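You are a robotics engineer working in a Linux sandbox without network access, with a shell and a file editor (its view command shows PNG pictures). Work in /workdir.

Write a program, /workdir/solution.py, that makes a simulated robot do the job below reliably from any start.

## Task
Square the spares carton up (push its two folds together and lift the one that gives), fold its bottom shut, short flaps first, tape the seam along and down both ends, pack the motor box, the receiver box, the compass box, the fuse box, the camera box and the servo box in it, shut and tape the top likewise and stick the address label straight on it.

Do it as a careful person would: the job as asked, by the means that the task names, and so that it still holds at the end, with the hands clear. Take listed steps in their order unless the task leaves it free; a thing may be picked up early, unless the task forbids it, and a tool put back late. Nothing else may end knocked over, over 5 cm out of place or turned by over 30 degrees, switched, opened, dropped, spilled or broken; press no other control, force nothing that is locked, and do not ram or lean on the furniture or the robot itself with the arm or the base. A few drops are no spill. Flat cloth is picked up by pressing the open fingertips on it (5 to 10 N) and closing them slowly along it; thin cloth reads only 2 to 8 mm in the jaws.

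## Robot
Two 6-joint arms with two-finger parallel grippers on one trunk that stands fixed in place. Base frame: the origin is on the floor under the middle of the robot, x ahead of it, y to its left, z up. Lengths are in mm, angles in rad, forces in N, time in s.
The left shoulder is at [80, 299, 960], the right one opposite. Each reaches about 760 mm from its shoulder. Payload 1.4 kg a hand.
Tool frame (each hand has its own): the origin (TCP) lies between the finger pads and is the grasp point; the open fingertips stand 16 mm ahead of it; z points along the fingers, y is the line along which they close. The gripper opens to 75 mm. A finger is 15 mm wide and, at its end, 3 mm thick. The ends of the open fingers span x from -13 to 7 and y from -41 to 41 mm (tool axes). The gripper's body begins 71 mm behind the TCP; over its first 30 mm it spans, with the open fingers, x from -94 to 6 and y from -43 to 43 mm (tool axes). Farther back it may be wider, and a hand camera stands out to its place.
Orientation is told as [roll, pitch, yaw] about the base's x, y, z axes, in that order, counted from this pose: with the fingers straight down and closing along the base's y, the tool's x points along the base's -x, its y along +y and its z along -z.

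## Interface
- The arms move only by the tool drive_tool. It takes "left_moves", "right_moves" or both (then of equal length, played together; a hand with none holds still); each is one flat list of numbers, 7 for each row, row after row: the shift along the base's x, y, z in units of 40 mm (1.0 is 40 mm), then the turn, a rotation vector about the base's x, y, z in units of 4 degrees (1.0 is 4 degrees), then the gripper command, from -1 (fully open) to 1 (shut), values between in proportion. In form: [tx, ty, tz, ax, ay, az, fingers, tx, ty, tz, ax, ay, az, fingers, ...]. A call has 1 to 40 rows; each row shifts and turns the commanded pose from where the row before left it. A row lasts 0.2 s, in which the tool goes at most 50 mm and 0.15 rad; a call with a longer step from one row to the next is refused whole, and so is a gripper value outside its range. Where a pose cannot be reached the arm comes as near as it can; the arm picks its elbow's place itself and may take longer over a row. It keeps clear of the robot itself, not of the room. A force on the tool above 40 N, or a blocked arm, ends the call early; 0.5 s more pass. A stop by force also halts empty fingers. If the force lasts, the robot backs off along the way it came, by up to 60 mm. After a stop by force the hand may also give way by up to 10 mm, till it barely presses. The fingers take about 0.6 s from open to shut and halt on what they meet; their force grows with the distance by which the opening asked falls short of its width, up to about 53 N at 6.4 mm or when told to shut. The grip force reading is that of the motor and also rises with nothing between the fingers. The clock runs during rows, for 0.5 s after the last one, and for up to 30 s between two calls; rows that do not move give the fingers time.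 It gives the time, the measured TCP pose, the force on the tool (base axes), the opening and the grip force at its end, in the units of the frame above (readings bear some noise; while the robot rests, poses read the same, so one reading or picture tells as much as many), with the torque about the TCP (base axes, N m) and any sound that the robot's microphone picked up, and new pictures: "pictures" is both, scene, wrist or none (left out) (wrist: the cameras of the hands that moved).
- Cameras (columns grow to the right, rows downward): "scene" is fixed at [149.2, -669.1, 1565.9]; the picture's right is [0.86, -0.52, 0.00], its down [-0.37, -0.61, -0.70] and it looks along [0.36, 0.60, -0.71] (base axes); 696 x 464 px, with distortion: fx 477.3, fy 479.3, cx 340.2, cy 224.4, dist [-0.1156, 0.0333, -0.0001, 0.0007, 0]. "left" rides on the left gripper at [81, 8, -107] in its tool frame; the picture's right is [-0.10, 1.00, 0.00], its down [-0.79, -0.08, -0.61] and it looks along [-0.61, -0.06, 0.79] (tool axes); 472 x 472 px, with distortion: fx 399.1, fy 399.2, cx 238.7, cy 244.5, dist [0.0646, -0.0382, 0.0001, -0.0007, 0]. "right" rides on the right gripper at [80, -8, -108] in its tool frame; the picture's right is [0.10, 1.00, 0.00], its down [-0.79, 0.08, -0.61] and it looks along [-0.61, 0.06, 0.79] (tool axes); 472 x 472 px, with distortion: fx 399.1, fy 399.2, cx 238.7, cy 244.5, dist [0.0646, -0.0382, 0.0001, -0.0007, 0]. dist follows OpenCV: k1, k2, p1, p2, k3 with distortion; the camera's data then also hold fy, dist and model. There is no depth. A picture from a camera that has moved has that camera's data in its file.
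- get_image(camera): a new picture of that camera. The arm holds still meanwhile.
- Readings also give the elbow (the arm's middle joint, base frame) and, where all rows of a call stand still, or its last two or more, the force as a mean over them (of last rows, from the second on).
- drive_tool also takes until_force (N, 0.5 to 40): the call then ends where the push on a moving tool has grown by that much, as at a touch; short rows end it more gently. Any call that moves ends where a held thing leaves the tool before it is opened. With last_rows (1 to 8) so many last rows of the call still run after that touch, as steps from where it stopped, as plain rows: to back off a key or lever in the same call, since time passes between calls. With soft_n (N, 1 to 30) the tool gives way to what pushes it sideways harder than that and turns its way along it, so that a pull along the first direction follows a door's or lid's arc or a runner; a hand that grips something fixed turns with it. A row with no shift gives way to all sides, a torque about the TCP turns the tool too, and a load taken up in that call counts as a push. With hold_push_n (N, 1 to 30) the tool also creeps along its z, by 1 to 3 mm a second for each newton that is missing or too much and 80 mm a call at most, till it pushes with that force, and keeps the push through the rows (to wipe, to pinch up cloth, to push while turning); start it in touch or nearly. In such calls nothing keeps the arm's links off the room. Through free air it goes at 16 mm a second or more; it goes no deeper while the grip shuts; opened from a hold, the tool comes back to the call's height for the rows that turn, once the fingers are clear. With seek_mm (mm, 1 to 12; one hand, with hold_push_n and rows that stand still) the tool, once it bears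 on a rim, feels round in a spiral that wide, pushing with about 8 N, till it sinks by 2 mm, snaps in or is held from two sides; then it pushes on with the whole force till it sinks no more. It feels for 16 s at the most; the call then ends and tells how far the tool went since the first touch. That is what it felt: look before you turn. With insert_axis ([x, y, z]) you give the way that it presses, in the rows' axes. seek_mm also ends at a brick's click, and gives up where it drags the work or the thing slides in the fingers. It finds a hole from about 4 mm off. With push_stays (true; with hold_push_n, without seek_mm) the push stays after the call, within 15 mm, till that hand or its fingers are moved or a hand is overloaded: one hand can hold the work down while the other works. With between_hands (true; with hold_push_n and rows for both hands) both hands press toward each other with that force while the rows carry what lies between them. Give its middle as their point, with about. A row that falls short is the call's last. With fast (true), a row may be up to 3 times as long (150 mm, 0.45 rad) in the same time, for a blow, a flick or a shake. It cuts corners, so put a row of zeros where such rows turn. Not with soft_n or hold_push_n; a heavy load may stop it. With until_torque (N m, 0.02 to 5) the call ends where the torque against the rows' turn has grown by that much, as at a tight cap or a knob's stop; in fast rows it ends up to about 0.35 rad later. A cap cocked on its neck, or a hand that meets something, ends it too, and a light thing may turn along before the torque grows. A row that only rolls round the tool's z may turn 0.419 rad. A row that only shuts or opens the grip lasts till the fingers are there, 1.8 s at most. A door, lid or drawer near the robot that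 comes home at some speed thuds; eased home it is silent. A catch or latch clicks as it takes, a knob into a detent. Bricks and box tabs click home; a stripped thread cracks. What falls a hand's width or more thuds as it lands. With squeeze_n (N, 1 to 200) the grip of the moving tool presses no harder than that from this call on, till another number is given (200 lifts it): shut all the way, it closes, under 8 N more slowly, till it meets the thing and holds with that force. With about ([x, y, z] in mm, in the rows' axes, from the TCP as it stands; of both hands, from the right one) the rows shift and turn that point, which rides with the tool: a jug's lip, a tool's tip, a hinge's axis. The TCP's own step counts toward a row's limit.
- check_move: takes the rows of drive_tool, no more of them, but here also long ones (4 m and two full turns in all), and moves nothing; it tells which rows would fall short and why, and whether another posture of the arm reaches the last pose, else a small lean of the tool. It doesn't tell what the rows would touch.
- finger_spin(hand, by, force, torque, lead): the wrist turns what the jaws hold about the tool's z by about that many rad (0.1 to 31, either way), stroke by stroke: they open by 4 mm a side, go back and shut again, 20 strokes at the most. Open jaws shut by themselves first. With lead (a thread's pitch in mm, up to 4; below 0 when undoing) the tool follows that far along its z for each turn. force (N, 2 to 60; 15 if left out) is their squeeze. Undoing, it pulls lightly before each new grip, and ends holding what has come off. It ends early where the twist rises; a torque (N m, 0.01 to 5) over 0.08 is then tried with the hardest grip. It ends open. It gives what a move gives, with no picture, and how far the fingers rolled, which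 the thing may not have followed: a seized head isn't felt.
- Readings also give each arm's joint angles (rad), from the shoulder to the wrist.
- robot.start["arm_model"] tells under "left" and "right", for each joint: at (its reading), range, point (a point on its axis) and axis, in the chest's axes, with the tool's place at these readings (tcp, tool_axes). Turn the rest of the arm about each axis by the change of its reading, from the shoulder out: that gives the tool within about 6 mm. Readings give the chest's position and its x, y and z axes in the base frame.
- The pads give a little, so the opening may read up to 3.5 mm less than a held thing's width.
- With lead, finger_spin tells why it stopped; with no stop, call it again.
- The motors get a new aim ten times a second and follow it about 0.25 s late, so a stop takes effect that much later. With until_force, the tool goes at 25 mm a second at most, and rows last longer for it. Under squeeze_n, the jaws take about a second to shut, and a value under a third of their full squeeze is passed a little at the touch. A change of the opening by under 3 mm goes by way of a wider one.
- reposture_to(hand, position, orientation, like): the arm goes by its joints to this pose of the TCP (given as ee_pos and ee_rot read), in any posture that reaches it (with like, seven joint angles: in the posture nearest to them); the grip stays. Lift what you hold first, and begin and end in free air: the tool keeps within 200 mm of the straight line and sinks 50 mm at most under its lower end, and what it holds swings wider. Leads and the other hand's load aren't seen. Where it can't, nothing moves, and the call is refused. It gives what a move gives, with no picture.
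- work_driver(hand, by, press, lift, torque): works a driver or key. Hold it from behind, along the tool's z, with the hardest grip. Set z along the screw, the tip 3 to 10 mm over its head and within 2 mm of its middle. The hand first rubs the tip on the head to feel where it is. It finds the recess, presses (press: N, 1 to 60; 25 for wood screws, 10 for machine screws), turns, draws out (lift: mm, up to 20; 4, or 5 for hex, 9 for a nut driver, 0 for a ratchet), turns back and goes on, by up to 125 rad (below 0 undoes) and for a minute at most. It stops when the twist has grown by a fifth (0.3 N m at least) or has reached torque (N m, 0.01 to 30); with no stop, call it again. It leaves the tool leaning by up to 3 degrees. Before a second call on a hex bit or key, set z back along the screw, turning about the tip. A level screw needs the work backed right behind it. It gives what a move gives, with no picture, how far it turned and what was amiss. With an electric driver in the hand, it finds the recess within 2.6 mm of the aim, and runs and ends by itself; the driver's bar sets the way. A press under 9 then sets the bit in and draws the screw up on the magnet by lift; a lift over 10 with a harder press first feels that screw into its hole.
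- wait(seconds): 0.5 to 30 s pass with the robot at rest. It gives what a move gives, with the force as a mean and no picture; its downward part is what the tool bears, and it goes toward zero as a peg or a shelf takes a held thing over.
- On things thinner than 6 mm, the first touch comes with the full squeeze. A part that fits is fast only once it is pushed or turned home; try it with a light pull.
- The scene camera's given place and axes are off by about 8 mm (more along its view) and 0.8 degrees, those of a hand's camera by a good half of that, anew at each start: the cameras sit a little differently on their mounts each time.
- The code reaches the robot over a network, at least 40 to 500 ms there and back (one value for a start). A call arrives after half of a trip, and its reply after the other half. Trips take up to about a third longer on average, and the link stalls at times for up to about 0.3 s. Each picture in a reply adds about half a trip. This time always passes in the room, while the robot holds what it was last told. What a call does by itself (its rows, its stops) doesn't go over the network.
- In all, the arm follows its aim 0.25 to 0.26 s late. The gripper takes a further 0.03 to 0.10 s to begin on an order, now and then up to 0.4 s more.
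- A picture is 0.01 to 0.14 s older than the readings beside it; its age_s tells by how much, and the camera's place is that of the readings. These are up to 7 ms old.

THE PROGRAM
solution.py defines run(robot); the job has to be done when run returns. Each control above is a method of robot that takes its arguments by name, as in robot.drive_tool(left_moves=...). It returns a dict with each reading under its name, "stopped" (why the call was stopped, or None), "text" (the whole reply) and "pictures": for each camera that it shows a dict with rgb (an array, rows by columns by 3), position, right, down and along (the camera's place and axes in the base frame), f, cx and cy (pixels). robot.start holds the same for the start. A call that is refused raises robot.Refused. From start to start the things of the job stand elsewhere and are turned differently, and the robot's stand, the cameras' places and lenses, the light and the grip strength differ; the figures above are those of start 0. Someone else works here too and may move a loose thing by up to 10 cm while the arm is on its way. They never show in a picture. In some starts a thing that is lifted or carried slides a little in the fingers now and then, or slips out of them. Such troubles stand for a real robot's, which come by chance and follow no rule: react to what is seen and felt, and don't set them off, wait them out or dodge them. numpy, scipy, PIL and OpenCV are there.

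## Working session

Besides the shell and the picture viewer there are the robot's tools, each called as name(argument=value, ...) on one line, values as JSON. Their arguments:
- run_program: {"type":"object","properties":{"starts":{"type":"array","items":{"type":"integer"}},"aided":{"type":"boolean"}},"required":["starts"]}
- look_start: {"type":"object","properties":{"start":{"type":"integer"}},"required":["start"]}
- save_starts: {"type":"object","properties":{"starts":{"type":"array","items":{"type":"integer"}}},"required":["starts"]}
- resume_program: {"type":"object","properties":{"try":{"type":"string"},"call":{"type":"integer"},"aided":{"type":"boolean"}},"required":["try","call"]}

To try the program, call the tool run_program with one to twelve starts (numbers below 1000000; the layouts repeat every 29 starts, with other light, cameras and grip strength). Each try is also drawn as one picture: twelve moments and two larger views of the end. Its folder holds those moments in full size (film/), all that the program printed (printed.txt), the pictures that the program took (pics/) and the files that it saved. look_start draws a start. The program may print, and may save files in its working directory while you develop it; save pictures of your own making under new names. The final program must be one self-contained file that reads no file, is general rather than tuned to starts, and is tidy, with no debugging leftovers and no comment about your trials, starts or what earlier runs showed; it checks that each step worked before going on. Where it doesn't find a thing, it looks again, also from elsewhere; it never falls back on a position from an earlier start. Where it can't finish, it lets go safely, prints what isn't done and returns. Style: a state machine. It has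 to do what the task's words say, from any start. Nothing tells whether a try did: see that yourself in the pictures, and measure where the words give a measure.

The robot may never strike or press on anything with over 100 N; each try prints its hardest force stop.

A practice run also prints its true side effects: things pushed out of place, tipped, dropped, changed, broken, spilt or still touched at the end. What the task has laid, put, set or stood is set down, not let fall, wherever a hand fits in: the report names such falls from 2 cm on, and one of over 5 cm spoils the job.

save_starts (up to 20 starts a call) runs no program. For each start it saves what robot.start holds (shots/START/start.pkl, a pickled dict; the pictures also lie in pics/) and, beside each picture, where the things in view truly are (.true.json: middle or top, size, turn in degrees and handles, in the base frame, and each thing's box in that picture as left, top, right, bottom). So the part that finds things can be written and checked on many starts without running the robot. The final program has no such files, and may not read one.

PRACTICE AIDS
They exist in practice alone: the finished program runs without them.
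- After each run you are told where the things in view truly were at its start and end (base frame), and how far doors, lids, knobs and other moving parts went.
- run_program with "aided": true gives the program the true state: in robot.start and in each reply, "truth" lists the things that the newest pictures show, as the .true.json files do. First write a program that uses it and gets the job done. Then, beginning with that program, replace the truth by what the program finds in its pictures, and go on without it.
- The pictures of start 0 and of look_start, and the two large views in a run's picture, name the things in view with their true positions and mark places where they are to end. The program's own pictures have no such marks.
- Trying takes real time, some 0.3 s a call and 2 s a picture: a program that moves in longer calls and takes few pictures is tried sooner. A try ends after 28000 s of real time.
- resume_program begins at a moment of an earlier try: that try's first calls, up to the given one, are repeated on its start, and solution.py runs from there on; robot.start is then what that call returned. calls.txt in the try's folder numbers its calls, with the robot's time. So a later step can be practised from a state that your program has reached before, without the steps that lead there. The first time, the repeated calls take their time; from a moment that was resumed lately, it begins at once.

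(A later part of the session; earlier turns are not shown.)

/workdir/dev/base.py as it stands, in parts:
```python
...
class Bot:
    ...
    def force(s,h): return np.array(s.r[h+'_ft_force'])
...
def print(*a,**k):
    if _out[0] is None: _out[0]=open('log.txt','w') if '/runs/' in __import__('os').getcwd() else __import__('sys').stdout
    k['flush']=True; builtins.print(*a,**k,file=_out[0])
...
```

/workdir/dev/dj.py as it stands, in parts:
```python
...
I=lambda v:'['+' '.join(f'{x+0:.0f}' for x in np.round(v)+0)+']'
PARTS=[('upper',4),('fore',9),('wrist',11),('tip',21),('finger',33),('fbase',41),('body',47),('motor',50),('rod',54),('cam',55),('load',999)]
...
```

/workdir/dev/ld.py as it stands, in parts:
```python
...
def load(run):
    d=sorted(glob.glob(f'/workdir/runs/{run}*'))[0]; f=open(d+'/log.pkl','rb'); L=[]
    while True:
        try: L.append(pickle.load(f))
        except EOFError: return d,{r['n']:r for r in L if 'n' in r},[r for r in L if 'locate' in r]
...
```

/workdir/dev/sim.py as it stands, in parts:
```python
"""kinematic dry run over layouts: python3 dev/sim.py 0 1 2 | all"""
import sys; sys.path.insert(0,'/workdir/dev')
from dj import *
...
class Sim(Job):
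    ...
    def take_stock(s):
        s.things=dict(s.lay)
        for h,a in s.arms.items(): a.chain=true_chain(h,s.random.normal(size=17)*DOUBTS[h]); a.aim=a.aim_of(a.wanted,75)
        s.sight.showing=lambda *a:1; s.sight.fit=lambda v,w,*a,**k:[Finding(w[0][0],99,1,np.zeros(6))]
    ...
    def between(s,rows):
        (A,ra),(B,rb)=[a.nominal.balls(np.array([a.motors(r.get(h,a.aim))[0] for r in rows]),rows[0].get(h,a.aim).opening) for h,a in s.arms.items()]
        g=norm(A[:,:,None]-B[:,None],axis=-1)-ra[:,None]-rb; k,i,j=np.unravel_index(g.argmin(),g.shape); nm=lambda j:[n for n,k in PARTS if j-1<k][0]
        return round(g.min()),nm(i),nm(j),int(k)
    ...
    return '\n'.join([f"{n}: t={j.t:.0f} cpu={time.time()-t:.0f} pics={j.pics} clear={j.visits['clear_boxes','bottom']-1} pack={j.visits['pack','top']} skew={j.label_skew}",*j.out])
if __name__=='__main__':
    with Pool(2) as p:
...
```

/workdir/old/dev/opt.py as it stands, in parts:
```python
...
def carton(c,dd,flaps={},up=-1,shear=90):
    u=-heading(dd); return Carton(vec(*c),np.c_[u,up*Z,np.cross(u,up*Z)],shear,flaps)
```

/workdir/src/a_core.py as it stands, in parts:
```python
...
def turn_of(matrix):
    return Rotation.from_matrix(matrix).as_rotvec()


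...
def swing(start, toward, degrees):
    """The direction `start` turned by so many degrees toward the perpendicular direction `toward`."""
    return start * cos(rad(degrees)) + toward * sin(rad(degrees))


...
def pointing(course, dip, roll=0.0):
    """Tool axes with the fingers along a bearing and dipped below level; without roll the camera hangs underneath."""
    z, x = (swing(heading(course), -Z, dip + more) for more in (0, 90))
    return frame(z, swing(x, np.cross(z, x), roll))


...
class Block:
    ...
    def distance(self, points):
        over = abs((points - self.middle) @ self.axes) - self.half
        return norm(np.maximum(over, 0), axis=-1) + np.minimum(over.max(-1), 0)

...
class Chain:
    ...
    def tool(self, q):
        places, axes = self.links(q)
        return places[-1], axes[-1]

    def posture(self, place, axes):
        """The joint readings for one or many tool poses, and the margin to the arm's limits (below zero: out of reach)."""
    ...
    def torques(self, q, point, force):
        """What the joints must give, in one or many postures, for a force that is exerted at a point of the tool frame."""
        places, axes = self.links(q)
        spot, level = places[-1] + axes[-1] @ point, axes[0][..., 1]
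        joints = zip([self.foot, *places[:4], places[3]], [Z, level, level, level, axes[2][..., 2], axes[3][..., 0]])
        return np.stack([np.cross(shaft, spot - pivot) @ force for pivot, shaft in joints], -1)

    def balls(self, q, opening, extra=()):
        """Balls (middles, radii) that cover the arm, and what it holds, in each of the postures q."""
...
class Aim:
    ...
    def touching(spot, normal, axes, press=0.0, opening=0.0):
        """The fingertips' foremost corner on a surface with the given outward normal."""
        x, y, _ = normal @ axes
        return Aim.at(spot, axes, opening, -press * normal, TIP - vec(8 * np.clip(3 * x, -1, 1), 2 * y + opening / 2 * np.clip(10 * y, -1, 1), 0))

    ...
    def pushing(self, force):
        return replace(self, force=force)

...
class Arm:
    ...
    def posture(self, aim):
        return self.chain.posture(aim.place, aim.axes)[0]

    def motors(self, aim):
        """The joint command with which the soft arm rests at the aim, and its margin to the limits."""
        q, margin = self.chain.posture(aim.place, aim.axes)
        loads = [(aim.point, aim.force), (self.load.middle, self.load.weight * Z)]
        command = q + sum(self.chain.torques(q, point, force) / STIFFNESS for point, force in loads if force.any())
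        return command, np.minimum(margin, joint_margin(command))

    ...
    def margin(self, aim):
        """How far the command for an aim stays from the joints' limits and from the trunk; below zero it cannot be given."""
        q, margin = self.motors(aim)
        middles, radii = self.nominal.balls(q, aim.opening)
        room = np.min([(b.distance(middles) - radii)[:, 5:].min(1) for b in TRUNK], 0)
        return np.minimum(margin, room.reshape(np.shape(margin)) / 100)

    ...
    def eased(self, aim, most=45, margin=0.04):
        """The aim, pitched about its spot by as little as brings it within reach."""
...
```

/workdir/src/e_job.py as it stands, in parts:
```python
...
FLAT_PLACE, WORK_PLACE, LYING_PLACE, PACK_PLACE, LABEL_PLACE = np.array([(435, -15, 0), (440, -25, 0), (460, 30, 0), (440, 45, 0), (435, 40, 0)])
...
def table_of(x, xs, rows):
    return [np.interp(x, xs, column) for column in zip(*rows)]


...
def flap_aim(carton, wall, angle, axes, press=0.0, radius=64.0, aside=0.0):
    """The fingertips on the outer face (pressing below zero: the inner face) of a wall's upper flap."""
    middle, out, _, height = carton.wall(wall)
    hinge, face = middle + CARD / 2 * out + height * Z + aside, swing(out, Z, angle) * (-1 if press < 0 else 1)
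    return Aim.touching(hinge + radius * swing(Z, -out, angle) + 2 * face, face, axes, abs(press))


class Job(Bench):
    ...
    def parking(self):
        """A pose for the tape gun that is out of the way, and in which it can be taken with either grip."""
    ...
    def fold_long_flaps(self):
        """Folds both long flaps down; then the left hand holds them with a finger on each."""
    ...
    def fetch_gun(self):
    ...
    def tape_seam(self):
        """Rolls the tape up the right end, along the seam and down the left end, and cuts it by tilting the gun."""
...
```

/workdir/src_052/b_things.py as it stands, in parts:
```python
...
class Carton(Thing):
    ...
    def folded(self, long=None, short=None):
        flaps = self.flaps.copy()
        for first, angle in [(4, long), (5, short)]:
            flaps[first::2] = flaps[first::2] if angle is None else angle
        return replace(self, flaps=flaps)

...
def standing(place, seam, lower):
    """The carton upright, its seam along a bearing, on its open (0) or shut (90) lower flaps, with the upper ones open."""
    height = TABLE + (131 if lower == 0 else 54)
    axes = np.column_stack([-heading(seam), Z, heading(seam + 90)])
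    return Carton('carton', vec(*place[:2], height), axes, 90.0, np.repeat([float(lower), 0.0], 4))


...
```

```bash
cd /workdir && cat > dev/fl.py <<'E'
"""quasi-static model of the long-flap fold"""
import sys; sys.path.insert(0,'/workdir/dev')
from sim import *
J=Sim(0)
def stiff(arm,aim):
    q=arm.motors(aim)[0]*0+arm.posture(aim); T=np.array([arm.chain.torques(q,aim.point,f) for f in np.eye(3)]); return np.linalg.inv(T/STIFFNESS@T.T)
def ways(carton,lat=0,off=19,radius=(58,58),gain=(1,1),lead=0,outward=(0,0),side_force=(0,0),tabs=None,n=19,starts=(0,0)):
    top,seam,far=carton.lid(); W=[]
    for k,(side,wall) in enumerate({'left':'front','right':'back'}.items()):
        w=[]
        for a0 in np.linspace(starts[k],90,n):
            angle=a0+SIDE[side]*lead/2*np.interp(a0,(0,25,65,90),(0,1,1,0))
            course,dip,roll=table_of(angle,(0,90),(tabs or {'left':[(-34,25,-48),(0,52,-23)],'right':[(111,27,-68),(112,41,-78)]})[side])
            press=np.interp(angle,(0,15,30,50,70,90),(0,6,8.5,7.2,6.8,9))*gain[k]
            aim=flap_aim(carton,wall,angle,pointing(carton.seam-180+course,dip,roll),press,radius[k],np.broadcast_to(off,2)[k]*SIDE[side]*seam)
            tm=(top-aim.spot)*(1,1,0)*(aim.force@far)/((top-aim.spot)@far)+aim.force*Z
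            l=lat(angle) if callable(lat) else lat
            f=aim.force+(tm-aim.force)*np.broadcast_to(l,2)[k]+outward[k]*press*swing(Z,-SIDE[side]*far,angle)*np.interp(angle,(70,90),(1,0))+side_force[k]*press*cos(rad(angle))*seam
            w.append(J.arms[side].eased(aim.pushing(f),20))
        W.append(w)
    return W
def run(carton,W,N=300,muf=.6,mut=.3,scale=(.8,1.3),seed=0,weight=1.3,it=60,starts=(0,0)):
    g=np.random.default_rng(seed); top,seam,far=carton.lid(); B=np.array([seam,far,Z])
    sc=g.uniform(*scale,N)[:,None]*(1+.04*g.normal(size=(N,2))); bias=g.normal(size=(N,2,3))*2.5
    c=np.zeros((N,3)); th=np.zeros((N,2))+rad(starts); sg=vec(1,-1)
    A=[[(B@(a.spot-top),B@a.force,B@stiff(J.arms[h],a)@B.T) for a in w] for h,w in zip(SIDE,W)]
    sr=np.zeros((N,2,2))
    for k in (0,1): p=A[k][0][0]; sr[:,k]=p[0],np.hypot(p[2],abs(p[1])-81.5); sr[:,k]+=bias[:,k][:,[0,2]]
    rmin=sr[...,1].copy(); rmax=rmin.copy(); fall=np.zeros(N,bool)
    for t in np.r_[np.linspace(0,len(W[0])-1.001,it*len(W[0])),[len(W[0])-1.001]*it]:
        i=int(t); u=t-i; net=np.zeros((N,3)); tq=np.zeros(N)
        S=np.c_[cos(c[:,2]),-sin(c[:,2]),np.zeros(N)]; Fr=np.c_[sin(c[:,2]),cos(c[:,2]),np.zeros(N)]
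        for k in (0,1):
            spot,f,K=[a*(1-u)+b*u for a,b in zip(A[k][i],A[k][i+1])]
            out=sg[k]*Fr; T=th[:,k,None]; er=Z*cos(T)-out*sin(T); face=out*cos(T)+Z*sin(T)
            rel=81.5*out+sr[:,k,:1]*S+sr[:,k,1:]*er+2*face
            F=f+(spot+bias[:,k]-rel-c*(1,1,0))@K; Fn=-(F*face).sum(1); Ft=np.c_[(F*S).sum(1),(F*er).sum(1)]
            m=norm(Ft,axis=1)+1e-9; lim=muf*np.maximum(Fn,0); sr[:,k]+=.8*Ft*(np.maximum(m-lim,0)/m)[:,None]; Ft*=np.minimum(1,lim/m)[:,None]; Fn=np.maximum(Fn,0)
            sr[:,k,1]=np.maximum(sr[:,k,1],0)
            F=-Fn[:,None]*face+Ft[:,:1]*S+Ft[:,1:]*er; d=np.degrees(th[:,k])
            M=np.interp(d,(-15,0,15,30,50,70,90,95),(-350,0,350,490,420,395,400,1000))
            if starts[k]>5: M=np.minimum(M,(d-starts[k])*11+120*np.maximum(d-90,0))
            th[:,k]+=(Fn*sr[:,k,1]-sc[:,k]*M)/9000
            net+=F; tq+=rel[:,1]*F[:,0]-rel[:,0]*F[:,1]
        w=np.c_[net[:,:2],tq/115]; m=norm(w,axis=1)+1e-9; c+=.5*w*(np.maximum(m-mut*np.maximum(weight-net[:,2],0),0)/m)[:,None]/(1,1,115)
        rmin=np.minimum(rmin,sr[...,1]); rmax=np.maximum(rmax,sr[...,1])
    ok=(np.degrees(th).min(1)>82)&(rmax.max(1)<77)
    return ok,np.degrees(c[:,2]),c[:,:2],sr,np.degrees(th),rmax,sc
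def rep(name,carton,W,**k):
    ok,yaw,c,sr,th,rmax,sc=run(carton,W,**k); o=ok if ok.any() else ~ok
    print(f'{name:34s} ok {ok.mean():.2f} Lbad {(th[:,0]<82).mean():.2f} Rbad {(th[:,1]<82).mean():.2f} off {(rmax.max(1)>77).mean():.2f} yaw {I(np.percentile(yaw[o],(5,50,95)))} c{I(c[o].mean(0))}+-{I(c[o].std(0))} L{I(sr[o,0].mean(0))} R{I(sr[o,1].mean(0))}')
C=standing(WORK_PLACE,135,0)
if __name__=='__main__':
    W0,W1=ways(C,0),ways(C,1)
    for h,w in zip(SIDE,W0): print(h,[I(a.point) for a in w[::3]]); print(np.array(C.lid()[1:]+(Z,))@stiff(J.arms[h],w[6])@np.array(C.lid()[1:]+(Z,)).T)
    for muf in (.3,.5,.8):
      for mut in (.3,.5):
        for sc in ((.8,1.1),(1.1,1.4)):
          for n,W in (('052',W0),('057',W1)): rep(f'{n} muf{muf} mut{mut} {sc}',C,W,muf=muf,mut=mut,scale=sc)
E
time python3 dev/fl.py
```

```text
left ['[5 -1 16]', '[5 -1 16]', '[5 -1 16]', '[5 -1 16]', '[5 0 16]', '[5 0 16]', '[5 0 16]']
[[0.48 0.1  0.21]
 [0.1  0.18 0.05]
 [0.21 0.05 0.25]]
right ['[1 -1 16]', '[3 -1 16]', '[4 0 16]', '[4 0 16]', '[4 1 16]', '[3 1 16]', '[1 1 16]']
[[ 0.17 -0.02  0.03]
 [-0.02  1.12 -0.56]
 [ 0.03 -0.56  0.4 ]]
052 muf0.3 mut0.3 (0.8, 1.1)       ok 0.98 Lbad 0.02 Rbad 0.00 off 0.01 yaw [1 2 4] c[-1 0]+-[0 2] L[19 58] R[-19 57]
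057 muf0.3 mut0.3 (0.8, 1.1)       ok 0.83 Lbad 0.17 Rbad 0.00 off 0.17 yaw [0 0 0] c[0 0]+-[0 1] L[18 58] R[-16 57]
052 muf0.3 mut0.3 (1.1, 1.4)       ok 0.32 Lbad 0.68 Rbad 0.00 off 0.43 yaw [0 2 3] c[-1 1]+-[0 2] L[18 58] R[-18 58]
057 muf0.3 mut0.3 (1.1, 1.4)       ok 0.04 Lbad 0.96 Rbad 0.00 off 0.90 yaw [0 0 0] c[0 0]+-[0 1] L[16 58] R[-18 58]
052 muf0.3 mut0.5 (0.8, 1.1)       ok 0.98 Lbad 0.02 Rbad 0.00 off 0.00 yaw [0 0 1] c[0 0]+-[0 1] L[19 58] R[-19 57]
057 muf0.3 mut0.5 (0.8, 1.1)       ok 0.83 Lbad 0.17 Rbad 0.00 off 0.01 yaw [0 0 0] c[0 0]+-[0 1] L[18 58] R[-16 57]
052 muf0.3 mut0.5 (1.1, 1.4)       ok 0.30 Lbad 0.70 Rbad 0.00 off 0.00 yaw [0 0 0] c[0 0]+-[0 1] L[19 58] R[-18 58]
057 muf0.3 mut0.5 (1.1, 1.4)       ok 0.04 Lbad 0.96 Rbad 0.00 off 0.03 yaw [0 0 0] c[0 0]+-[0 1] L[16 58] R[-18 58]
052 muf0.5 mut0.3 (0.8, 1.1)       ok 1.00 Lbad 0.00 Rbad 0.00 off 0.00 yaw [1 2 4] c[-1 0]+-[0 2] L[19 58] R[-19 58]
057 muf0.5 mut0.3 (0.8, 1.1)       ok 0.99 Lbad 0.01 Rbad 0.00 off 0.00 yaw [0 0 0] c[0 0]+-[0 1] L[19 58] R[-19 58]
052 muf0.5 mut0.3 (1.1, 1.4)       ok 0.75 Lbad 0.22 Rbad 0.02 off 0.00 yaw [0 2 3] c[-1 1]+-[0 2] L[19 58] R[-19 58]
057 muf0.5 mut0.3 (1.1, 1.4)       ok 0.34 Lbad 0.65 Rbad 0.01 off 0.00 yaw [0 0 0] c[0 0]+-[0 1] L[18 58] R[-18 58]
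052 muf0.5 mut0.5 (0.8, 1.1)       ok 1.00 Lbad 0.00 Rbad 0.00 off 0.00 yaw [0 0 0] c[0 0]+-[0 1] L[19 58] R[-19 58]
057 muf0.5 mut0.5 (0.8, 1.1)       ok 0.99 Lbad 0.01 Rbad 0.00 off 0.00 yaw [0 0 0] c[0 0]+-[0 1] L[19 58] R[-18 58]
052 muf0.5 mut0.5 (1.1, 1.4)       ok 0.68 Lbad 0.29 Rbad 0.03 off 0.00 yaw [0 0 0] c[0 0]+-[0 1] L[19 58] R[-19 58]
057 muf0.5 mut0.5 (1.1, 1.4)       ok 0.33 Lbad 0.66 Rbad 0.02 off 0.00 yaw [0 0 0] c[0 0]+-[0 1] L[18 58] R[-18 58]
052 muf0.8 mut0.3 (0.8, 1.1)       ok 1.00 Lbad 0.00 Rbad 0.00 off 0.00 yaw [1 2 4] c[-1 0]+-[0 2] L[19 58] R[-19 59]
057 muf0.8 mut0.3 (0.8, 1.1)       ok 1.00 Lbad 0.00 Rbad 0.00 off 0.00 yaw [0 0 0] c[0 0]+-[0 1] L[19 58] R[-19 59]
052 muf0.8 mut0.3 (1.1, 1.4)       ok 0.94 Lbad 0.00 Rbad 0.06 off 0.00 yaw [0 2 3] c[-1 1]+-[1 2] L[19 58] R[-19 58]
057 muf0.8 mut0.3 (1.1, 1.4)       ok 0.91 Lbad 0.03 Rbad 0.06 off 0.00 yaw [0 0 0] c[0 0]+-[0 1] L[19 58] R[-19 58]
052 muf0.8 mut0.5 (0.8, 1.1)       ok 0.99 Lbad 0.00 Rbad 0.01 off 0.00 yaw [0 0 0] c[0 0]+-[0 1] L[19 58] R[-19 59]
057 muf0.8 mut0.5 (0.8, 1.1)       ok 0.99 Lbad 0.00 Rbad 0.01 off 0.00 yaw [0 0 0] c[0 0]+-[0 1] L[19 58] R[-19 59]
052 muf0.8 mut0.5 (1.1, 1.4)       ok 0.92 Lbad 0.00 Rbad 0.07 off 0.00 yaw [0 0 0] c[0 0]+-[0 1] L[19 58] R[-19 58]
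057 muf0.8 mut0.5 (1.1, 1.4)       ok 0.90 Lbad 0.03 Rbad 0.07 off 0.00 yaw [0 0 0] c[0 0]+-[0 1] L[19 58] R[-19 58]
real	0m9.511s
user	0m9.308s
sys	0m0.072s
```

```bash
cd /workdir && cat > /tmp/f2.py <<'E'
import sys; sys.path.insert(0,'/workdir/dev')
from fl import *
g=np.random.default_rng(5); N=500
K=dict(N=N,muf=g.uniform(.35,.7,N),mut=g.uniform(.18,.32,N),scale=(.8,1.45))
def t(**k): rep(str(k)[:60].ljust(60),C,ways(C,**k),**K)
t(lat=0);t(lat=1)
for gl in (1.15,1.3,1.45):
  for gr in (1,1.15,1.3): t(gain=(gl,gr))
for l in (-10,10,20): t(gain=(1.25,1.2),lead=l)
for l in (.5,1,(0,1),(0,2),(.5,1.5)): t(gain=(1.25,1.2),lat=l)
for l in (.15,.3): t(gain=(1.25,1.2),outward=(l,0))
for l in ((63,58),(63,63),(66,63)): t(gain=(1.15,1.15),radius=l)
for l in (12,(8,30),(30,8)): t(gain=(1.25,1.2),off=l)
E
python3 /tmp/f2.py
```

```text
{'lat': 0}                                                   ok 0.81 Lbad 0.14 Rbad 0.05 off 0.02 yaw [1 3 8] c[-1 0]+-[1 3] L[19 58] R[-19 58]
{'lat': 1}                                                   ok 0.62 Lbad 0.38 Rbad 0.01 off 0.13 yaw [0 0 0] c[0 0]+-[0 2] L[19 58] R[-19 58]
{'gain': (1.15, 1)}                                          ok 0.89 Lbad 0.05 Rbad 0.06 off 0.01 yaw [1 4 14] c[-1 -1]+-[2 3] L[19 58] R[-19 58]
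{'gain': (1.15, 1.15)}                                       ok 0.93 Lbad 0.05 Rbad 0.02 off 0.01 yaw [2 5 14] c[-1 0]+-[2 3] L[19 58] R[-19 58]
{'gain': (1.15, 1.3)}                                        ok 0.95 Lbad 0.04 Rbad 0.01 off 0.01 yaw [2 5 14] c[-1 0]+-[2 3] L[19 58] R[-19 58]
{'gain': (1.3, 1)}                                           ok 0.86 Lbad 0.01 Rbad 0.13 off 0.01 yaw [2 7 22] c[0 -2]+-[3 3] L[19 58] R[-19 58]
{'gain': (1.3, 1.15)}                                        ok 0.93 Lbad 0.01 Rbad 0.06 off 0.01 yaw [2 7 22] c[0 -2]+-[3 4] L[19 58] R[-19 58]
{'gain': (1.3, 1.3)}                                         ok 0.96 Lbad 0.01 Rbad 0.03 off 0.01 yaw [2 8 21] c[0 -2]+-[3 4] L[19 58] R[-19 58]
{'gain': (1.45, 1)}                                          ok 0.80 Lbad 0.00 Rbad 0.20 off 0.01 yaw [3 10 28] c[2 -4]+-[4 4] L[19 58] R[-19 58]
{'gain': (1.45, 1.15)}                                       ok 0.86 Lbad 0.00 Rbad 0.14 off 0.01 yaw [3 11 29] c[2 -4]+-[4 4] L[19 58] R[-19 58]
{'gain': (1.45, 1.3)}                                        ok 0.91 Lbad 0.00 Rbad 0.09 off 0.01 yaw [4 12 30] c[2 -3]+-[4 4] L[19 58] R[-18 57]
{'gain': (1.25, 1.2), 'lead': -10}                           ok 0.93 Lbad 0.01 Rbad 0.07 off 0.01 yaw [2 6 15] c[-1 1]+-[2 5] L[19 58] R[-19 57]
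{'gain': (1.25, 1.2), 'lead': 10}                            ok 0.85 Lbad 0.05 Rbad 0.10 off 0.01 yaw [2 7 22] c[1 -3]+-[3 5] L[19 58] R[-19 57]
{'gain': (1.25, 1.2), 'lead': 20}                            ok 0.71 Lbad 0.10 Rbad 0.20 off 0.01 yaw [3 10 21] c[2 0]+-[3 6] L[19 58] R[-18 56]
{'gain': (1.25, 1.2), 'lat': 0.5}                            ok 0.96 Lbad 0.04 Rbad 0.01 off 0.01 yaw [0 1 4] c[0 0]+-[1 2] L[19 58] R[-19 58]
{'gain': (1.25, 1.2), 'lat': 1}                              ok 0.91 Lbad 0.09 Rbad 0.01 off 0.04 yaw [0 0 0] c[0 0]+-[1 2] L[19 58] R[-19 58]
{'gain': (1.25, 1.2), 'lat': (0, 1)}                         ok 0.98 Lbad 0.01 Rbad 0.01 off 0.01 yaw [0 1 4] c[4 -1]+-[3 3] L[19 58] R[-19 58]
{'gain': (1.25, 1.2), 'lat': (0, 2)}                         ok 0.96 Lbad 0.01 Rbad 0.02 off 0.03 yaw [-2 -1 0] c[8 -1]+-[4 3] L[19 58] R[-16 59]
{'gain': (1.25, 1.2), 'lat': (0.5, 1.5)}                     ok 0.94 Lbad 0.04 Rbad 0.01 off 0.02 yaw [-1 0 0] c[3 -1]+-[3 3] L[19 58] R[-18 58]
{'gain': (1.25, 1.2), 'outward': (0.15, 0)}                  ok 0.96 Lbad 0.00 Rbad 0.03 off 0.01 yaw [4 10 23] c[-1 -4]+-[2 4] L[19 58] R[-19 58]
{'gain': (1.25, 1.2), 'outward': (0.3, 0)}                   ok 0.96 Lbad 0.00 Rbad 0.04 off 0.01 yaw [7 16 30] c[-3 -8]+-[3 5] L[19 58] R[-19 59]
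{'gain': (1.15, 1.15), 'radius': (63, 58)}                   ok 0.89 Lbad 0.00 Rbad 0.10 off 0.01 yaw [2 6 19] c[0 0]+-[2 3] L[19 63] R[-19 57]
{'gain': (1.15, 1.15), 'radius': (63, 63)}                   ok 0.97 Lbad 0.01 Rbad 0.02 off 0.01 yaw [2 6 17] c[0 -1]+-[2 3] L[19 63] R[-19 63]
{'gain': (1.15, 1.15), 'radius': (66, 63)}                   ok 0.96 Lbad 0.00 Rbad 0.04 off 0.01 yaw [2 6 20] c[0 0]+-[2 3] L[19 66] R[-19 62]
{'gain': (1.25, 1.2), 'off': 12}                             ok 0.97 Lbad 0.01 Rbad 0.01 off 0.01 yaw [0 1 7] c[0 -1]+-[1 3] L[12 58] R[-12 58]
{'gain': (1.25, 1.2), 'off': (8, 30)}                        ok 0.93 Lbad 0.01 Rbad 0.05 off 0.01 yaw [2 6 19] c[0 -2]+-[2 3] L[8 58] R[-30 58]
{'gain': (1.25, 1.2), 'off': (30, 8)}                        ok 0.96 Lbad 0.01 Rbad 0.03 off 0.00 yaw [2 6 18] c[0 0]+-[2 3] L[30 58] R[-8 58]
```

```bash
cd /workdir && cat > /tmp/f3.py <<'E'
import sys; sys.path.insert(0,'/workdir/dev')
from fl import *
g=np.random.default_rng(5); N=500
K=dict(N=N,muf=g.uniform(.35,.7,N),mut=g.uniform(.18,.32,N),scale=(.8,1.45))
def gaps(W): return [J.between([dict(left=a,right=b)]) for a,b in zip(*W)]
def t(**k):
    W=ways(C,**k); rep(str(k)[:90].ljust(60)+'\n',C,W,**K); G=gaps(W); print('   ',[x[0] for x in G[::2]],min(G), 'margin',[round(min(J.arms[h].margin(a) for a in w).item(),2) for h,w in zip(SIDE,W)])
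if __name__=='__main__':
  t(lat=0);t(lat=1)
  for lat in (0,1):
    W=ways(C,lat,starts=(30,50)); W[1]=[W[1][-1].pushing(a.force*(-1,-1,0)-16*Z) for a in W[0]]; G=gaps(W); print('uneven',[x[0] for x in G],min(G))
  for off in (19,16,13):
    t(gain=(1.2,1.15),radius=(62,62),lat=(0,1.3),off=off)
  W=ways(C)
  for a in W[0][::3]: print(I(np.degrees(J.left.motors(a)[0])),I(np.degrees(J.left.posture(a))))
E
python3 /tmp/f3.py
```

```text
{'lat': 0}                                                  
 ok 0.81 Lbad 0.14 Rbad 0.05 off 0.02 yaw [1 3 8] c[-1 0]+-[1 3] L[19 58] R[-19 58]
    [170, 123, 93, 76, 73, 71, 71, 75, 86, 92] (71, 'tip', 'tip', 0) margin [0.56, 0.19]
{'lat': 1}                                                  
 ok 0.62 Lbad 0.38 Rbad 0.01 off 0.13 yaw [0 0 0] c[0 0]+-[0 2] L[19 58] R[-19 58]
    [170, 123, 89, 70, 65, 63, 64, 68, 82, 92] (63, 'tip', 'tip', 0) margin [0.56, 0.19]
uneven [106, 107, 108, 109, 110, 112, 114, 115, 117, 118, 120, 121, 119, 117, 115, 113, 113, 113, 113] (106, 'tip', 'body', 0)
uneven [107, 108, 108, 109, 110, 112, 113, 114, 116, 117, 119, 121, 119, 116, 114, 113, 112, 112, 113] (107, 'tip', 'body', 0)
{'gain': (1.2, 1.15), 'radius': (62, 62), 'lat': (0, 1.3), 'off': 19}
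 ok 0.99 Lbad 0.00 Rbad 0.01 off 0.01 yaw [0 1 3] c[5 -1]+-[4 3] L[19 62] R[-19 62]
    [170, 116, 80, 60, 57, 56, 59, 65, 82, 90] (56, 'tip', 'tip', 0) margin [0.56, 0.19]
{'gain': (1.2, 1.15), 'radius': (62, 62), 'lat': (0, 1.3), 'off': 16}
 ok 0.99 Lbad 0.00 Rbad 0.01 off 0.01 yaw [0 1 2] c[4 -1]+-[3 3] L[16 62] R[-16 62]
    [169, 115, 78, 59, 55, 55, 57, 63, 80, 88] (55, 'tip', 'tip', 0) margin [0.56, 0.2]
{'gain': (1.2, 1.15), 'radius': (62, 62), 'lat': (0, 1.3), 'off': 13}
 ok 0.98 Lbad 0.01 Rbad 0.01 off 0.01 yaw [0 0 2] c[3 -1]+-[3 2] L[13 62] R[-13 62]
    [168, 113, 77, 57, 54, 54, 56, 62, 78, 86] (54, 'tip', 'tip', 0) margin [0.56, 0.2]
[-13 29 86 24 -56 -4] [-13 29 86 24 -56 -4]
[-18 24 92 25 -51 -7] [-16 24 92 21 -47 -6]
[-23 21 97 26 -43 -9] [-20 20 95 20 -38 -8]
[-26 20 99 26 -32 -10] [-24 18 97 20 -29 -10]
[-29 20 99 27 -22 -11] [-28 18 97 21 -20 -11]
[-32 22 98 30 -13 -12] [-31 19 96 24 -13 -13]
[-34 25 96 33 -6 -13] [-34 22 93 27 -7 -14]
```

```bash
cd /workdir && cat > /tmp/f4.py <<'E'
from f3 import *
def dev(h,a):
    arm=J.arms[h]; q=arm.motors(a)[0]; p,R=arm.nominal.tool(q); return f"{norm(p-a.place):.0f}mm {np.degrees(norm(turn_of(R@a.axes.T))):.0f}deg dq{I(np.degrees(q-arm.posture(a)))} q{I(np.degrees(q))} m{arm.margin(a).item():.2f}"
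W=ways(C,1,starts=(30,50)); R=[W[1][-1].pushing(a.force*(-1,-1,0)-16*Z) for a in W[0]]
for a in R[:10:2]: print(dev('right',a))
print('13N',dev('right',W[1][-1].pushing(-13*Z)))
top,seam,far=C.lid()
print('hold',dev('left',Aim.touching(top+19*seam+2*Z,Z,pointing(-45,52),17,50)))
for c in (Aim.touching(top+58*seam+59*far+2*Z,Z,pointing(-85,20,-17),17),Aim.touching(top+85*seam+64*far+2*Z,Z,pointing(-80,25,-25),16)):
  print('corner',dev('left',c),'|',dev('left',c.pushing(c.force+3*seam)))
E
cd /tmp && python3 f4.py; cd /workdir; dev/lq 057_start84 186 210 200;  grep -h "blocked" runs/05*/log.txt | grep -v TROUBLE | cut -c1-200
```

```text
97mm 19deg dq[1 5 3 10 0 2] q[28 10 129 17 30 -106] m0.19
102mm 20deg dq[1 5 3 11 0 2] q[28 10 129 18 29 -105] m0.19
107mm 21deg dq[1 5 4 11 0 2] q[28 10 129 19 29 -105] m0.19
112mm 22deg dq[1 5 4 12 -1 2] q[27 10 129 20 29 -105] m0.19
116mm 23deg dq[1 5 4 13 -1 2] q[27 11 129 21 29 -105] m0.19
13N 110mm 22deg dq[0 4 4 13 -3 2] q[26 10 129 21 27 -105] m0.19
hold 110mm 22deg dq[0 6 4 12 1 0] q[-40 27 99 38 -3 4] m0.87
corner 92mm 19deg dq[0 5 4 8 11 1] q[-13 27 113 16 -52 31] m0.43 | 99mm 22deg dq[0 5 4 10 11 1] q[-13 27 114 19 -53 31] m0.43
corner 83mm 17deg dq[0 4 3 7 10 2] q[-11 21 117 19 -47 24] m0.53 | 92mm 20deg dq[0 4 4 10 10 1] q[-11 21 118 21 -47 24] m0.53
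--- 057_start84
== tape_seam #186 t=412
 hold#190 gun [-3 -1 7] [-1 3 0] d[5 1 1] sup0.88/164
 #191 R[538 -116 880] e[0 1 -1] F[2 0 0] w22 
 #192 L[417 -11 920] e[-4 4 -4] F[-2 1 16] w45 R[526 -106 884] e[-3 3 3] F[3 -4 0] w22 rip
 #193 L[417 -11 920] e[-4 4 -4] F[-1 2 16] w45 R[527 -108 916] e[-3 1 1] F[3 -4 -1] w22 rip
 #194 L[416 -10 919] e[-5 5 -5] F[0 0 15] w45 R[510 -93 934] e[-1 -2 -2] F[0 0 7] w22 rip
 #195 L[416 -10 919] e[-5 5 -5] F[0 0 16] w45 R[497 -76 935] e[6 -4 -1] F[3 -1 5] w22 rip
 #196 L[416 -10 919] e[-5 5 -5] F[0 0 16] w45 R[477 -56 934] e[7 -4 -2] F[3 -1 7] w22 rip
 #197 L[434 67 918] e[-3 6 -6] F[-1 -1 15] 
 #198 L[434 67 919] e[-3 6 -5] F[1 0 16] R[438 -23 936] e[4 -5 0] F[2 1 6] w22 rip
 #199 L[434 67 919] e[-3 6 -5] F[0 0 17] R[402 12 937] e[3 -4 0] F[0 0 8] w22 rip, rip
 #200 L[434 67 919] e[-3 6 -5] F[0 0 16] R[366 45 939] e[3 -5 2] F[0 -1 5] w22 rip, rip
 #201 L[433 67 918] e[-4 6 -6] F[3 -3 17] R[346 56 915] e[-1 -9 3] F[-5 5 1] w22 rip
 #202 L[433 67 918] e[-4 6 -6] F[3 -3 17] R[348 59 900] e[1 -7 5] F[-4 4 1] w22 rip
 #203 L[433 67 918] e[-4 6 -6] F[2 -2 17] R[347 59 885] e[0 -6 5] F[-4 3 1] w22 rip
 #204 L[433 66 919] e[-4 5 -5] F[2 -1 16] R[349 63 885] e[2 -3 5] F[-3 4 0] w22 snap
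 #205 L[434 62 928] e[-3 1 4] F[-1 0 0] R[327 58 944] e[-12 -16 -23] F[-1 0 1] w22 !! stopped in row 8 (right hand): the arm was blocked; the commanded pose is now the measured one
!! TROUBLE a move ended early: stopped in row 8 (right hand): the arm was blocked; the commanded pose is now the measured one
 #209 R[325 115 1265] e[5 6 3] F[0 1 0] w22 !! stopped in row 11 (right hand): the arm was blocked; the commanded pose is now the measured one
 #210 L[429 146 972] e[0 0 0] F[-1 -1 0] w8 
  #197 L[450 -2 930] e[5 -2 6] F[-1 1 3] w0 R[443 -45 931] e[6 5 6] F[0 1 1] w0 bb=84 fb=84 lb=94 rb=95 th=88 !! stopped in row 17 (right hand): the arm was blocked; the commanded pose is now the meas
  #248 L[427 19 929] e[-11 18 4] F[1 1 2] w0 R[432 -56 917] e[4 0 -7] F[0 0 2] w0 bb=3 fb=80 lb=95 rb=96 th=88 !! stopped in row 25 (right hand): the arm was blocked (hand on something outside); the c
  #249 L[440 -4 927] e[-9 -5 2] F[-1 0 3] w0 R[440 -44 930] e[2 10 6] F[0 1 2] w0 fb=83 lb=95 rb=96 th=88 !! stopped in row 16 (right hand): the arm was blocked; the commanded pose is now the measured
  #247 L[451 1 930] e[6 -5 5] F[-1 1 2] w0 R[441 -41 930] e[6 8 5] F[0 0 2] w0 bb=84 fb=84 lb=96 rb=97 th=88 !! stopped in row 16 (right hand): the arm was blocked; the commanded pose is now the measu
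  #608 L[400 122 832] e[-2 31 29] F[-1 2 2] w0 R[602 -48 907] e[140 -36 105] F[2 1 1] w0 ft=3 th=88 !! stopped in row 25 (right hand): the arm was blocked (hand on something outside); the commanded po
  #238 L[435 -7 926] e[-10 -11 2] F[-1 0 2] w0 R[441 -44 931] e[5 7 7] F[-1 0 2] w0 fb=83 lb=96 rb=96 th=88 !! stopped in row 16 (right hand): the arm was blocked; the commanded pose is now the measur
  #507 L[433 -1 847] e[-13 -11 1] F[-1 0 2] w0 R[456 -29 881] e[15 27 35] F[-1 2 2] w0 bt=54 lt=95 rt=94 th=88 !! stopped in row 19 (right hand): the arm was blocked (hand on something outside); the c
  #205 L[434 62 928] e[-3 1 4] F[-1 0 0] w0 R[327 58 944] e[-12 -16 -23] F[-1 0 1] w22 lb=96 rb=96 th=88 !! stopped in row 8 (right hand): the arm was blocked; the commanded pose is now the measured o
  #209 R[325 115 1265] e[5 6 3] F[0 1 0] w22 lb=96 rb=96 th=88 !! stopped in row 11 (right hand): the arm was blocked; the commanded pose is now the measured one
  #268 L[440 63 926] e[1 1 2] F[0 1 0] w0 R[329 57 943] e[-11 -17 -24] F[0 -1 2] w22 lb=96 th=88 !! stopped in row 8 (right hand): the arm was blocked; the commanded pose is now the measured one
  #272 R[329 114 1263] e[5 7 1] F[1 1 0] w22 lb=96 rb=96 th=88 !! stopped in row 11 (right hand): the arm was blocked; the commanded pose is now the measured one
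  #412 L[436 60 928] e[-2 -2 3] F[0 1 1] w0 R[329 60 945] e[-10 -14 -22] F[-1 0 0] w22 lb=96 th=88 !! stopped in row 8 (right hand): the arm was blocked; the commanded pose is now the measured one
  #196 L[441 -4 926] e[-8 -4 1] F[-1 2 3] w0 R[438 -46 931] e[1 8 6] F[0 0 0] w0 fb=83 lb=96 rb=96 th=88 !! stopped in row 16 (right hand): the arm was blocked; the commanded pose is now the measured 
```

```bash
cd /workdir && cat dev/ld.py | cut -c1-220; cat > /tmp/f5.py <<'E'
import sys; sys.path.insert(0,'/workdir/dev')
from fl import *
import ld
def L(run):
    out={}
    with open(glob.glob(f'/workdir/runs/{run}*')[0]+'/log.pkl','rb') as f:
        while True:
            try: r=pickle.load(f)
            except EOFError: return out
            if 'n' in r: out[r['n']]=r
def at(R,n):
    A={h:Arm(h,R[n]) for h in SIDE}; (P,ra),(Q,rb)=[a.nominal.balls(a.joints,a.width) for a in A.values()]
    g=norm(P[0][:,None]-Q[0],axis=-1)-ra[:,None]-rb; i,j=np.unravel_index(g.argmin(),g.shape); nm=lambda j:[n for n,k in PARTS if j-1<k][0]
    tr=np.min([b.distance(Q[0])-rb for b in TRUNK],0)[5:]
    print(n,'qR',I(np.degrees(A['right'].joints)),'qL',I(np.degrees(A['left'].joints)),'tcp',I(A['right'].read_pose[0]),'arms',round(g.min()),nm(i),nm(j),'trunk',round(tr.min()),nm(tr.argmin()+5),'wrist',I(Q[0][10]),I(Q[0][11]),'cam',I(Q[0][-1]))
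if __name__=='__main__':
  R=L('057_start84')
  for n in (203,204,205,209,268,272,412): at(R,n)
  print(R[205]['text'][-700:])
  R=L('057_start62'); at(R,248); at(R,249); print(R[249]['text'][-500:])
E
python3 /tmp/f5.py; sed -n '248,250p' runs/057_start62/calls.txt;  sed -n '191,206p' runs/057_start84/calls.txt | tr '\n' ' '
```

```text
import sys; sys.path.insert(0,'/workdir/dev')
from dj import *
CASTS={}
def load(run):
    d=sorted(glob.glob(f'/workdir/runs/{run}*'))[0]; f=open(d+'/log.pkl','rb'); L=[]
    while True:
        try: L.append(pickle.load(f))
        except EOFError: return d,{r['n']:r for r in L if 'n' in r},[r for r in L if 'locate' in r]
def state(run,n): return pickle.load(open(sorted(glob.glob(f'/workdir/runs/{run}*'))[0]+f'/state{n}.pkl','rb'))
def view(d,R,n,errors):
    r=R[n]; c,P=list(r['pictures'].items())[0]
    v=View(c,dict(P,rgb=cv2.imread(f'{d}/p{n:03d}_{c}.png')[:,:,::-1]),{h:types.SimpleNamespace(joints=r['joints'][h],width=r['widths'][h],aim=Aim(X,np.eye(3),0,r.get('forces',{}).get(h,0*X)),load=Load(r.get('weights',{}
203 qR [85 16 123 -53 -43 -51] qL [-12 22 110 8 -62 30] tcp [237 159 1050] arms 65 upper fbase trunk 96 cam wrist [87 35 1114] [89 68 1137] cam [201 35 994]
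204 qR [79 6 126 -45 -35 -36] qL [-12 22 109 8 -62 29] tcp [266 135 1083] arms 90 upper fbase trunk 120 cam wrist [120 1 1154] [126 33 1176] cam [226 20 1011]
205 qR [69 -6 111 -13 -24 -17] qL [-12 22 109 7 -64 29] tcp [297 105 1165] arms 88 fore tip trunk 199 cam wrist [160 -33 1259] [173 0 1278] cam [241 0 1090]
209 qR [69 2 73 17 -24 -17] qL [-12 22 109 8 -63 29] tcp [301 109 1298] arms 117 fore tip trunk 294 fore wrist [163 -30 1390] [176 3 1409] cam [245 4 1221]
268 qR [69 -6 112 -13 -23 -16] qL [-12 23 108 8 -64 31] tcp [300 103 1165] arms 90 fore tip trunk 200 cam wrist [164 -35 1259] [177 -3 1278] cam [244 -2 1090]
272 qR [68 1 74 16 -23 -16] qL [-12 23 108 8 -63 31] tcp [305 107 1297] arms 117 fore tip trunk 294 fore wrist [168 -32 1388] [180 0 1407] cam [248 3 1219]
412 qR [69 -6 110 -12 -24 -16] qL [-12 23 108 7 -65 30] tcp [300 105 1167] arms 88 fore tip trunk 201 cam wrist [163 -31 1262] [176 1 1281] cam [242 0 1092]
, 1.906, 0.124, 0.456, -0.511]
left_elbow: [175.9, 273.9, 1205.2]
right_ee_pos: [297.1, 105.1, 1165.4]
right_ee_rot: [-1.461, -1.255, 2.26]
right_ft_force: [-0.7, 0.5, -3.9]
right_torque: [0.14, 0.12, 0.01]
right_width: 21.6
right_grip_force: 58.7
right_joint angles: [1.211, -0.108, 0.0, 1.946, -0.229, 1.988, -0.298]
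right_elbow: [56.8, -308.0, 1222.0]
left joints allow a turn about the tool's z of: [1.571, -2.618]
right joints allow a turn about the tool's z of: [2.269, -1.571]
chest position: [0.1, -0.1, 959.9]
chest axes: [[1.0, 0.0, -0.0001], [0.0, 1.0, 0.0], [0.0001, 0.0, 1.0]]
stops so far: 1
stopped in row 8 (right hand): the arm was blocked; the commanded pose is now the measured one
248 qR [26 7 123 12 30 -107] qL [-21 20 96 18 -34 -9] tcp [426 -65 927] arms 102 tip tip trunk 167 body wrist [363 -150 1105] [395 -133 1090] cam [475 -180 992]
249 qR [26 8 123 8 32 -109] qL [-35 22 92 28 -6 -15] tcp [438 -54 937] arms 29 tip tip trunk 175 body wrist [365 -148 1106] [399 -132 1093] cam [486 -171 1000]
, 0.02]
right_width: 0.0
right_grip_force: 37.4
right_joint angles: [0.461, 0.138, 0.0, 2.147, 0.14, 1.016, -1.895]
right_elbow: [109.8, -275.2, 1222.2]
left joints allow a turn about the tool's z of: [2.269, -1.745]
right joints allow a turn about the tool's z of: [4.014, -0.175]
chest position: [-0.1, -0.3, 959.9]
chest axes: [[1.0, 0.0, 0.0001], [0.0, 1.0, 0.0], [-0.0001, 0.0, 1.0]]
stops so far: 1
stopped in row 16 (right hand): the arm was blocked; the commanded pose is now the measured one
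248 507.0 s drive_tool
249 511.4 s drive_tool
250 511.6 s get_image
191 422.4 s drive_tool 192 424.6 s drive_tool 193 426.3 s drive_tool 194 431.1 s drive_tool 195 432.7 s drive_tool 196 434.2 s drive_tool 197 438.9 s drive_tool 198 442.0 s drive_tool 199 445.7 s drive_tool 200 449.1 s drive_tool 201 454.8 s drive_tool 202 456.2 s drive_tool 203 457.5 s drive_tool 204 459.7 s drive_tool 205 462.7 s drive_tool 206 463.2 s get_image 
```

```bash
cd /workdir && grep -H "blocked" runs/0[0-4]*/log.txt runs/0[0-4]*/printed.txt | grep -v TROUBLE | sed -E 's/runs.//; s/.(log|printed).txt//; s/; the commanded.*//; s/ (lb|rb|lt|rt|th)=-?[0-9]+//g' | cut -c1-230 | tail -n 25; cat > /tmp/f6.py <<'E'
from f5 import *
class S(Sim):
    def send(s,**a):
        n=max(len(v) for k,v in a.items() if 'moves' in k)//7
        if not s.trav: builtins.print([f.lineno for f in traceback.extract_stack() if 'e_job' in f.filename][-2:],n,{k[0]:I(np.reshape(v,(-1,7))[:,:3].sum(0)*40) for k,v in a.items() if 'moves' in k})
        return super().send(**a)
j=S(0); j.take_stock(); j.things={'carton':replace(C.folded(long=(30,50),short=92))}; j.state='x'
j.fold_long_flaps()
j.things['gun']=LAY[0]['gun']; j.gun_home=j.things['gun']; j.things['feeder']=LAY[0]['feeder']; j.front=250; j.things['gun']=j.gun_park=j.parking(); j.fetch_gun(); j.state='tape_seam'; j.tape_seam()
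E
cd /tmp; python3 f6.py
```

```text
027_start0:#84 t=144 L[572 54 995] e[105 47 48] r25 F[-0 2 1] w0 R[410 -15 974] e[-9 -8 28] r2 F[-1 -1 2] w0 | stops so far: 1 stopped in row 3 (left hand): the arm was blocked (hand on something outside)
034_start5:  #225 L[451 88 918] e[0 1 92] F[0 0 5] w47 !! stops so far: 1 stopped in row 5 (left hand): the arm was blocked
038_start0:  #131 L[436 175 777] e[-4 41 -98] F[1 -1 1] w0 R[443 -204 740] e[-6 1 0] F[0 0 0] w0 !! stopped in row 11 (right hand): the arm was blocked (hand on something outside)
038_start10:  #83 L[438 183 777] e[-6 43 -98] F[-1 0 0] w0 R[432 -195 740] e[3 3 0] F[0 0 0] w0 !! stopped in row 16 (right hand): the arm was blocked (hand on something outside)
038_start10:  #113 L[423 170 772] e[-10 40 -103] F[1 -1 0] w0 R[432 -210 741] e[-3 -2 1] F[0 0 1] w0 !! stopped in row 11 (right hand): the arm was blocked (hand on something outside)
038_start12:  #128 L[443 189 776] e[-4 44 -100] F[-1 0 1] w0 R[434 -187 740] e[-4 7 0] F[0 1 0] w0 !! stopped in row 14 (right hand): the arm was blocked (hand on something outside)
038_start7:  #98 L[448 176 774] e[-1 40 -101] F[3 0 0] w0 R[430 -202 740] e[0 0 0] F[0 -1 1] w0 !! stopped in row 13 (right hand): the arm was blocked (hand on something outside)
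038_start7:  #128 L[434 172 774] e[-4 40 -101] F[0 0 0] w0 R[435 -207 741] e[-1 0 1] F[0 -1 0] w0 !! stopped in row 11 (right hand): the arm was blocked (hand on something outside)
039_start10:  #150 L[364 70 840] e[-14 5 -14] F[1 -1 1] w0 !! the left forearm leant on something, up to 11 N stopped in row 9 (left hand): the arm was blocked (hand on something outside)
007_start0:#14  t=23.1 | L p=[449.  234.8 752.6] e=[ -0.6 105.6 -52.5] eR=[25.2  1.1  5. ] F=[-0.7  0.7 -0.5] w=0.0 g=36.3 | R p=[ 501.7 -142.4  758. ] e=[  30.8 -158.4  -20.8] eR=[-30.9  -4.4  -0.9] F=[-0.7 -1.1  0.4] w=0.0 g=36.
007_start0:#15  t=31.2 | L p=[457.8 227.9 752.3] e=[  9.9 109.1 -60.4] eR=[25.9 -1.   6.6] F=[-0.6  2.8  0.6] w=0.0 g=36.6 | R p=[ 494.4 -150.7  759.2] e=[  30.2 -182.8  -25.3] eR=[-35.1  -3.5  -1.9] F=[-2.1 -2.2  0.7] w=0.0 g=36.
027_start0:a_core.Trouble: a move ended early: stopped in row 3 (left hand): the arm was blocked (hand on something outside)
038_start0:open_carton: a move ended early: stopped in row 11 (right hand): the arm was blocked (hand on something outside)
038_start10:open_carton: a move ended early: stopped in row 16 (right hand): the arm was blocked (hand on something outside)
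038_start10:open_carton: a move ended early: stopped in row 11 (right hand): the arm was blocked (hand on something outside)
038_start12:open_carton: a move ended early: stopped in row 14 (right hand): the arm was blocked (hand on something outside)
038_start7:open_carton: a move ended early: stopped in row 13 (right hand): the arm was blocked (hand on something outside)
038_start7:open_carton: a move ended early: stopped in row 11 (right hand): the arm was blocked (hand on something outside)
039_start10:fold_short_flaps: a move ended early: stopped in row 9 (left hand): the arm was blocked (hand on something outside)
[433] 12 {'r': '[-18 -7 -102]', 'l': '[-12 -4 -6]'}
[435] 16 {'l': '[-55 -3 -88]', 'r': '[-43 -28 -39]'}
[444] 6 {'l': '[-5 -27 14]'}
[445] 5 {'l': '[-47 39 -47]'}
[446] 9 {'r': '[45 19 138]'}
[462] 7 {'r': '[-1 7 -68]'}
[462] 4 {'r': '[0 0 0]'}
[462] 11 {'r': '[10 0 169]'}
[506] 7 {'r': '[-8 9 -67]'}
[492, 487] 6 {'r': '[-37 35 -20]', 'l': '[18 -18 7]'}
[492, 487] 4 {'r': '[0 0 43]', 'l': '[0 0 0]'}
[492, 487] 19 {'r': '[17 -21 -18]', 'l': '[-18 19 -7]'}
[492, 487] 3 {'r': '[-18 19 3]', 'l': '[0 0 0]'}
[492, 487] 3 {'r': '[-16 16 -4]', 'l': '[0 0 0]'}
[519] 19 {'l': '[48 52 -13]'}
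[492, 487] 11 {'r': '[-74 70 15]', 'l': '[0 0 0]'}
[492, 487] 11 {'r': '[-77 76 3]', 'l': '[0 0 0]'}
[492, 487] 11 {'r': '[-73 81 -4]', 'l': '[0 0 0]'}
[492, 487] 23 {'r': '[-35 35 -35]', 'l': '[-12 2 -1]'}
[492, 487] 2 {'r': '[0 1 -18]', 'l': '[0 0 0]'}
[524, 487] 2 {'r': '[0 0 -17]', 'l': '[0 0 0]'}
[528, 487] 11 {'r': '[36 -37 168]', 'l': '[15 -4 4]'}
[531] 7 {'l': '[62 -3 119]'}
```

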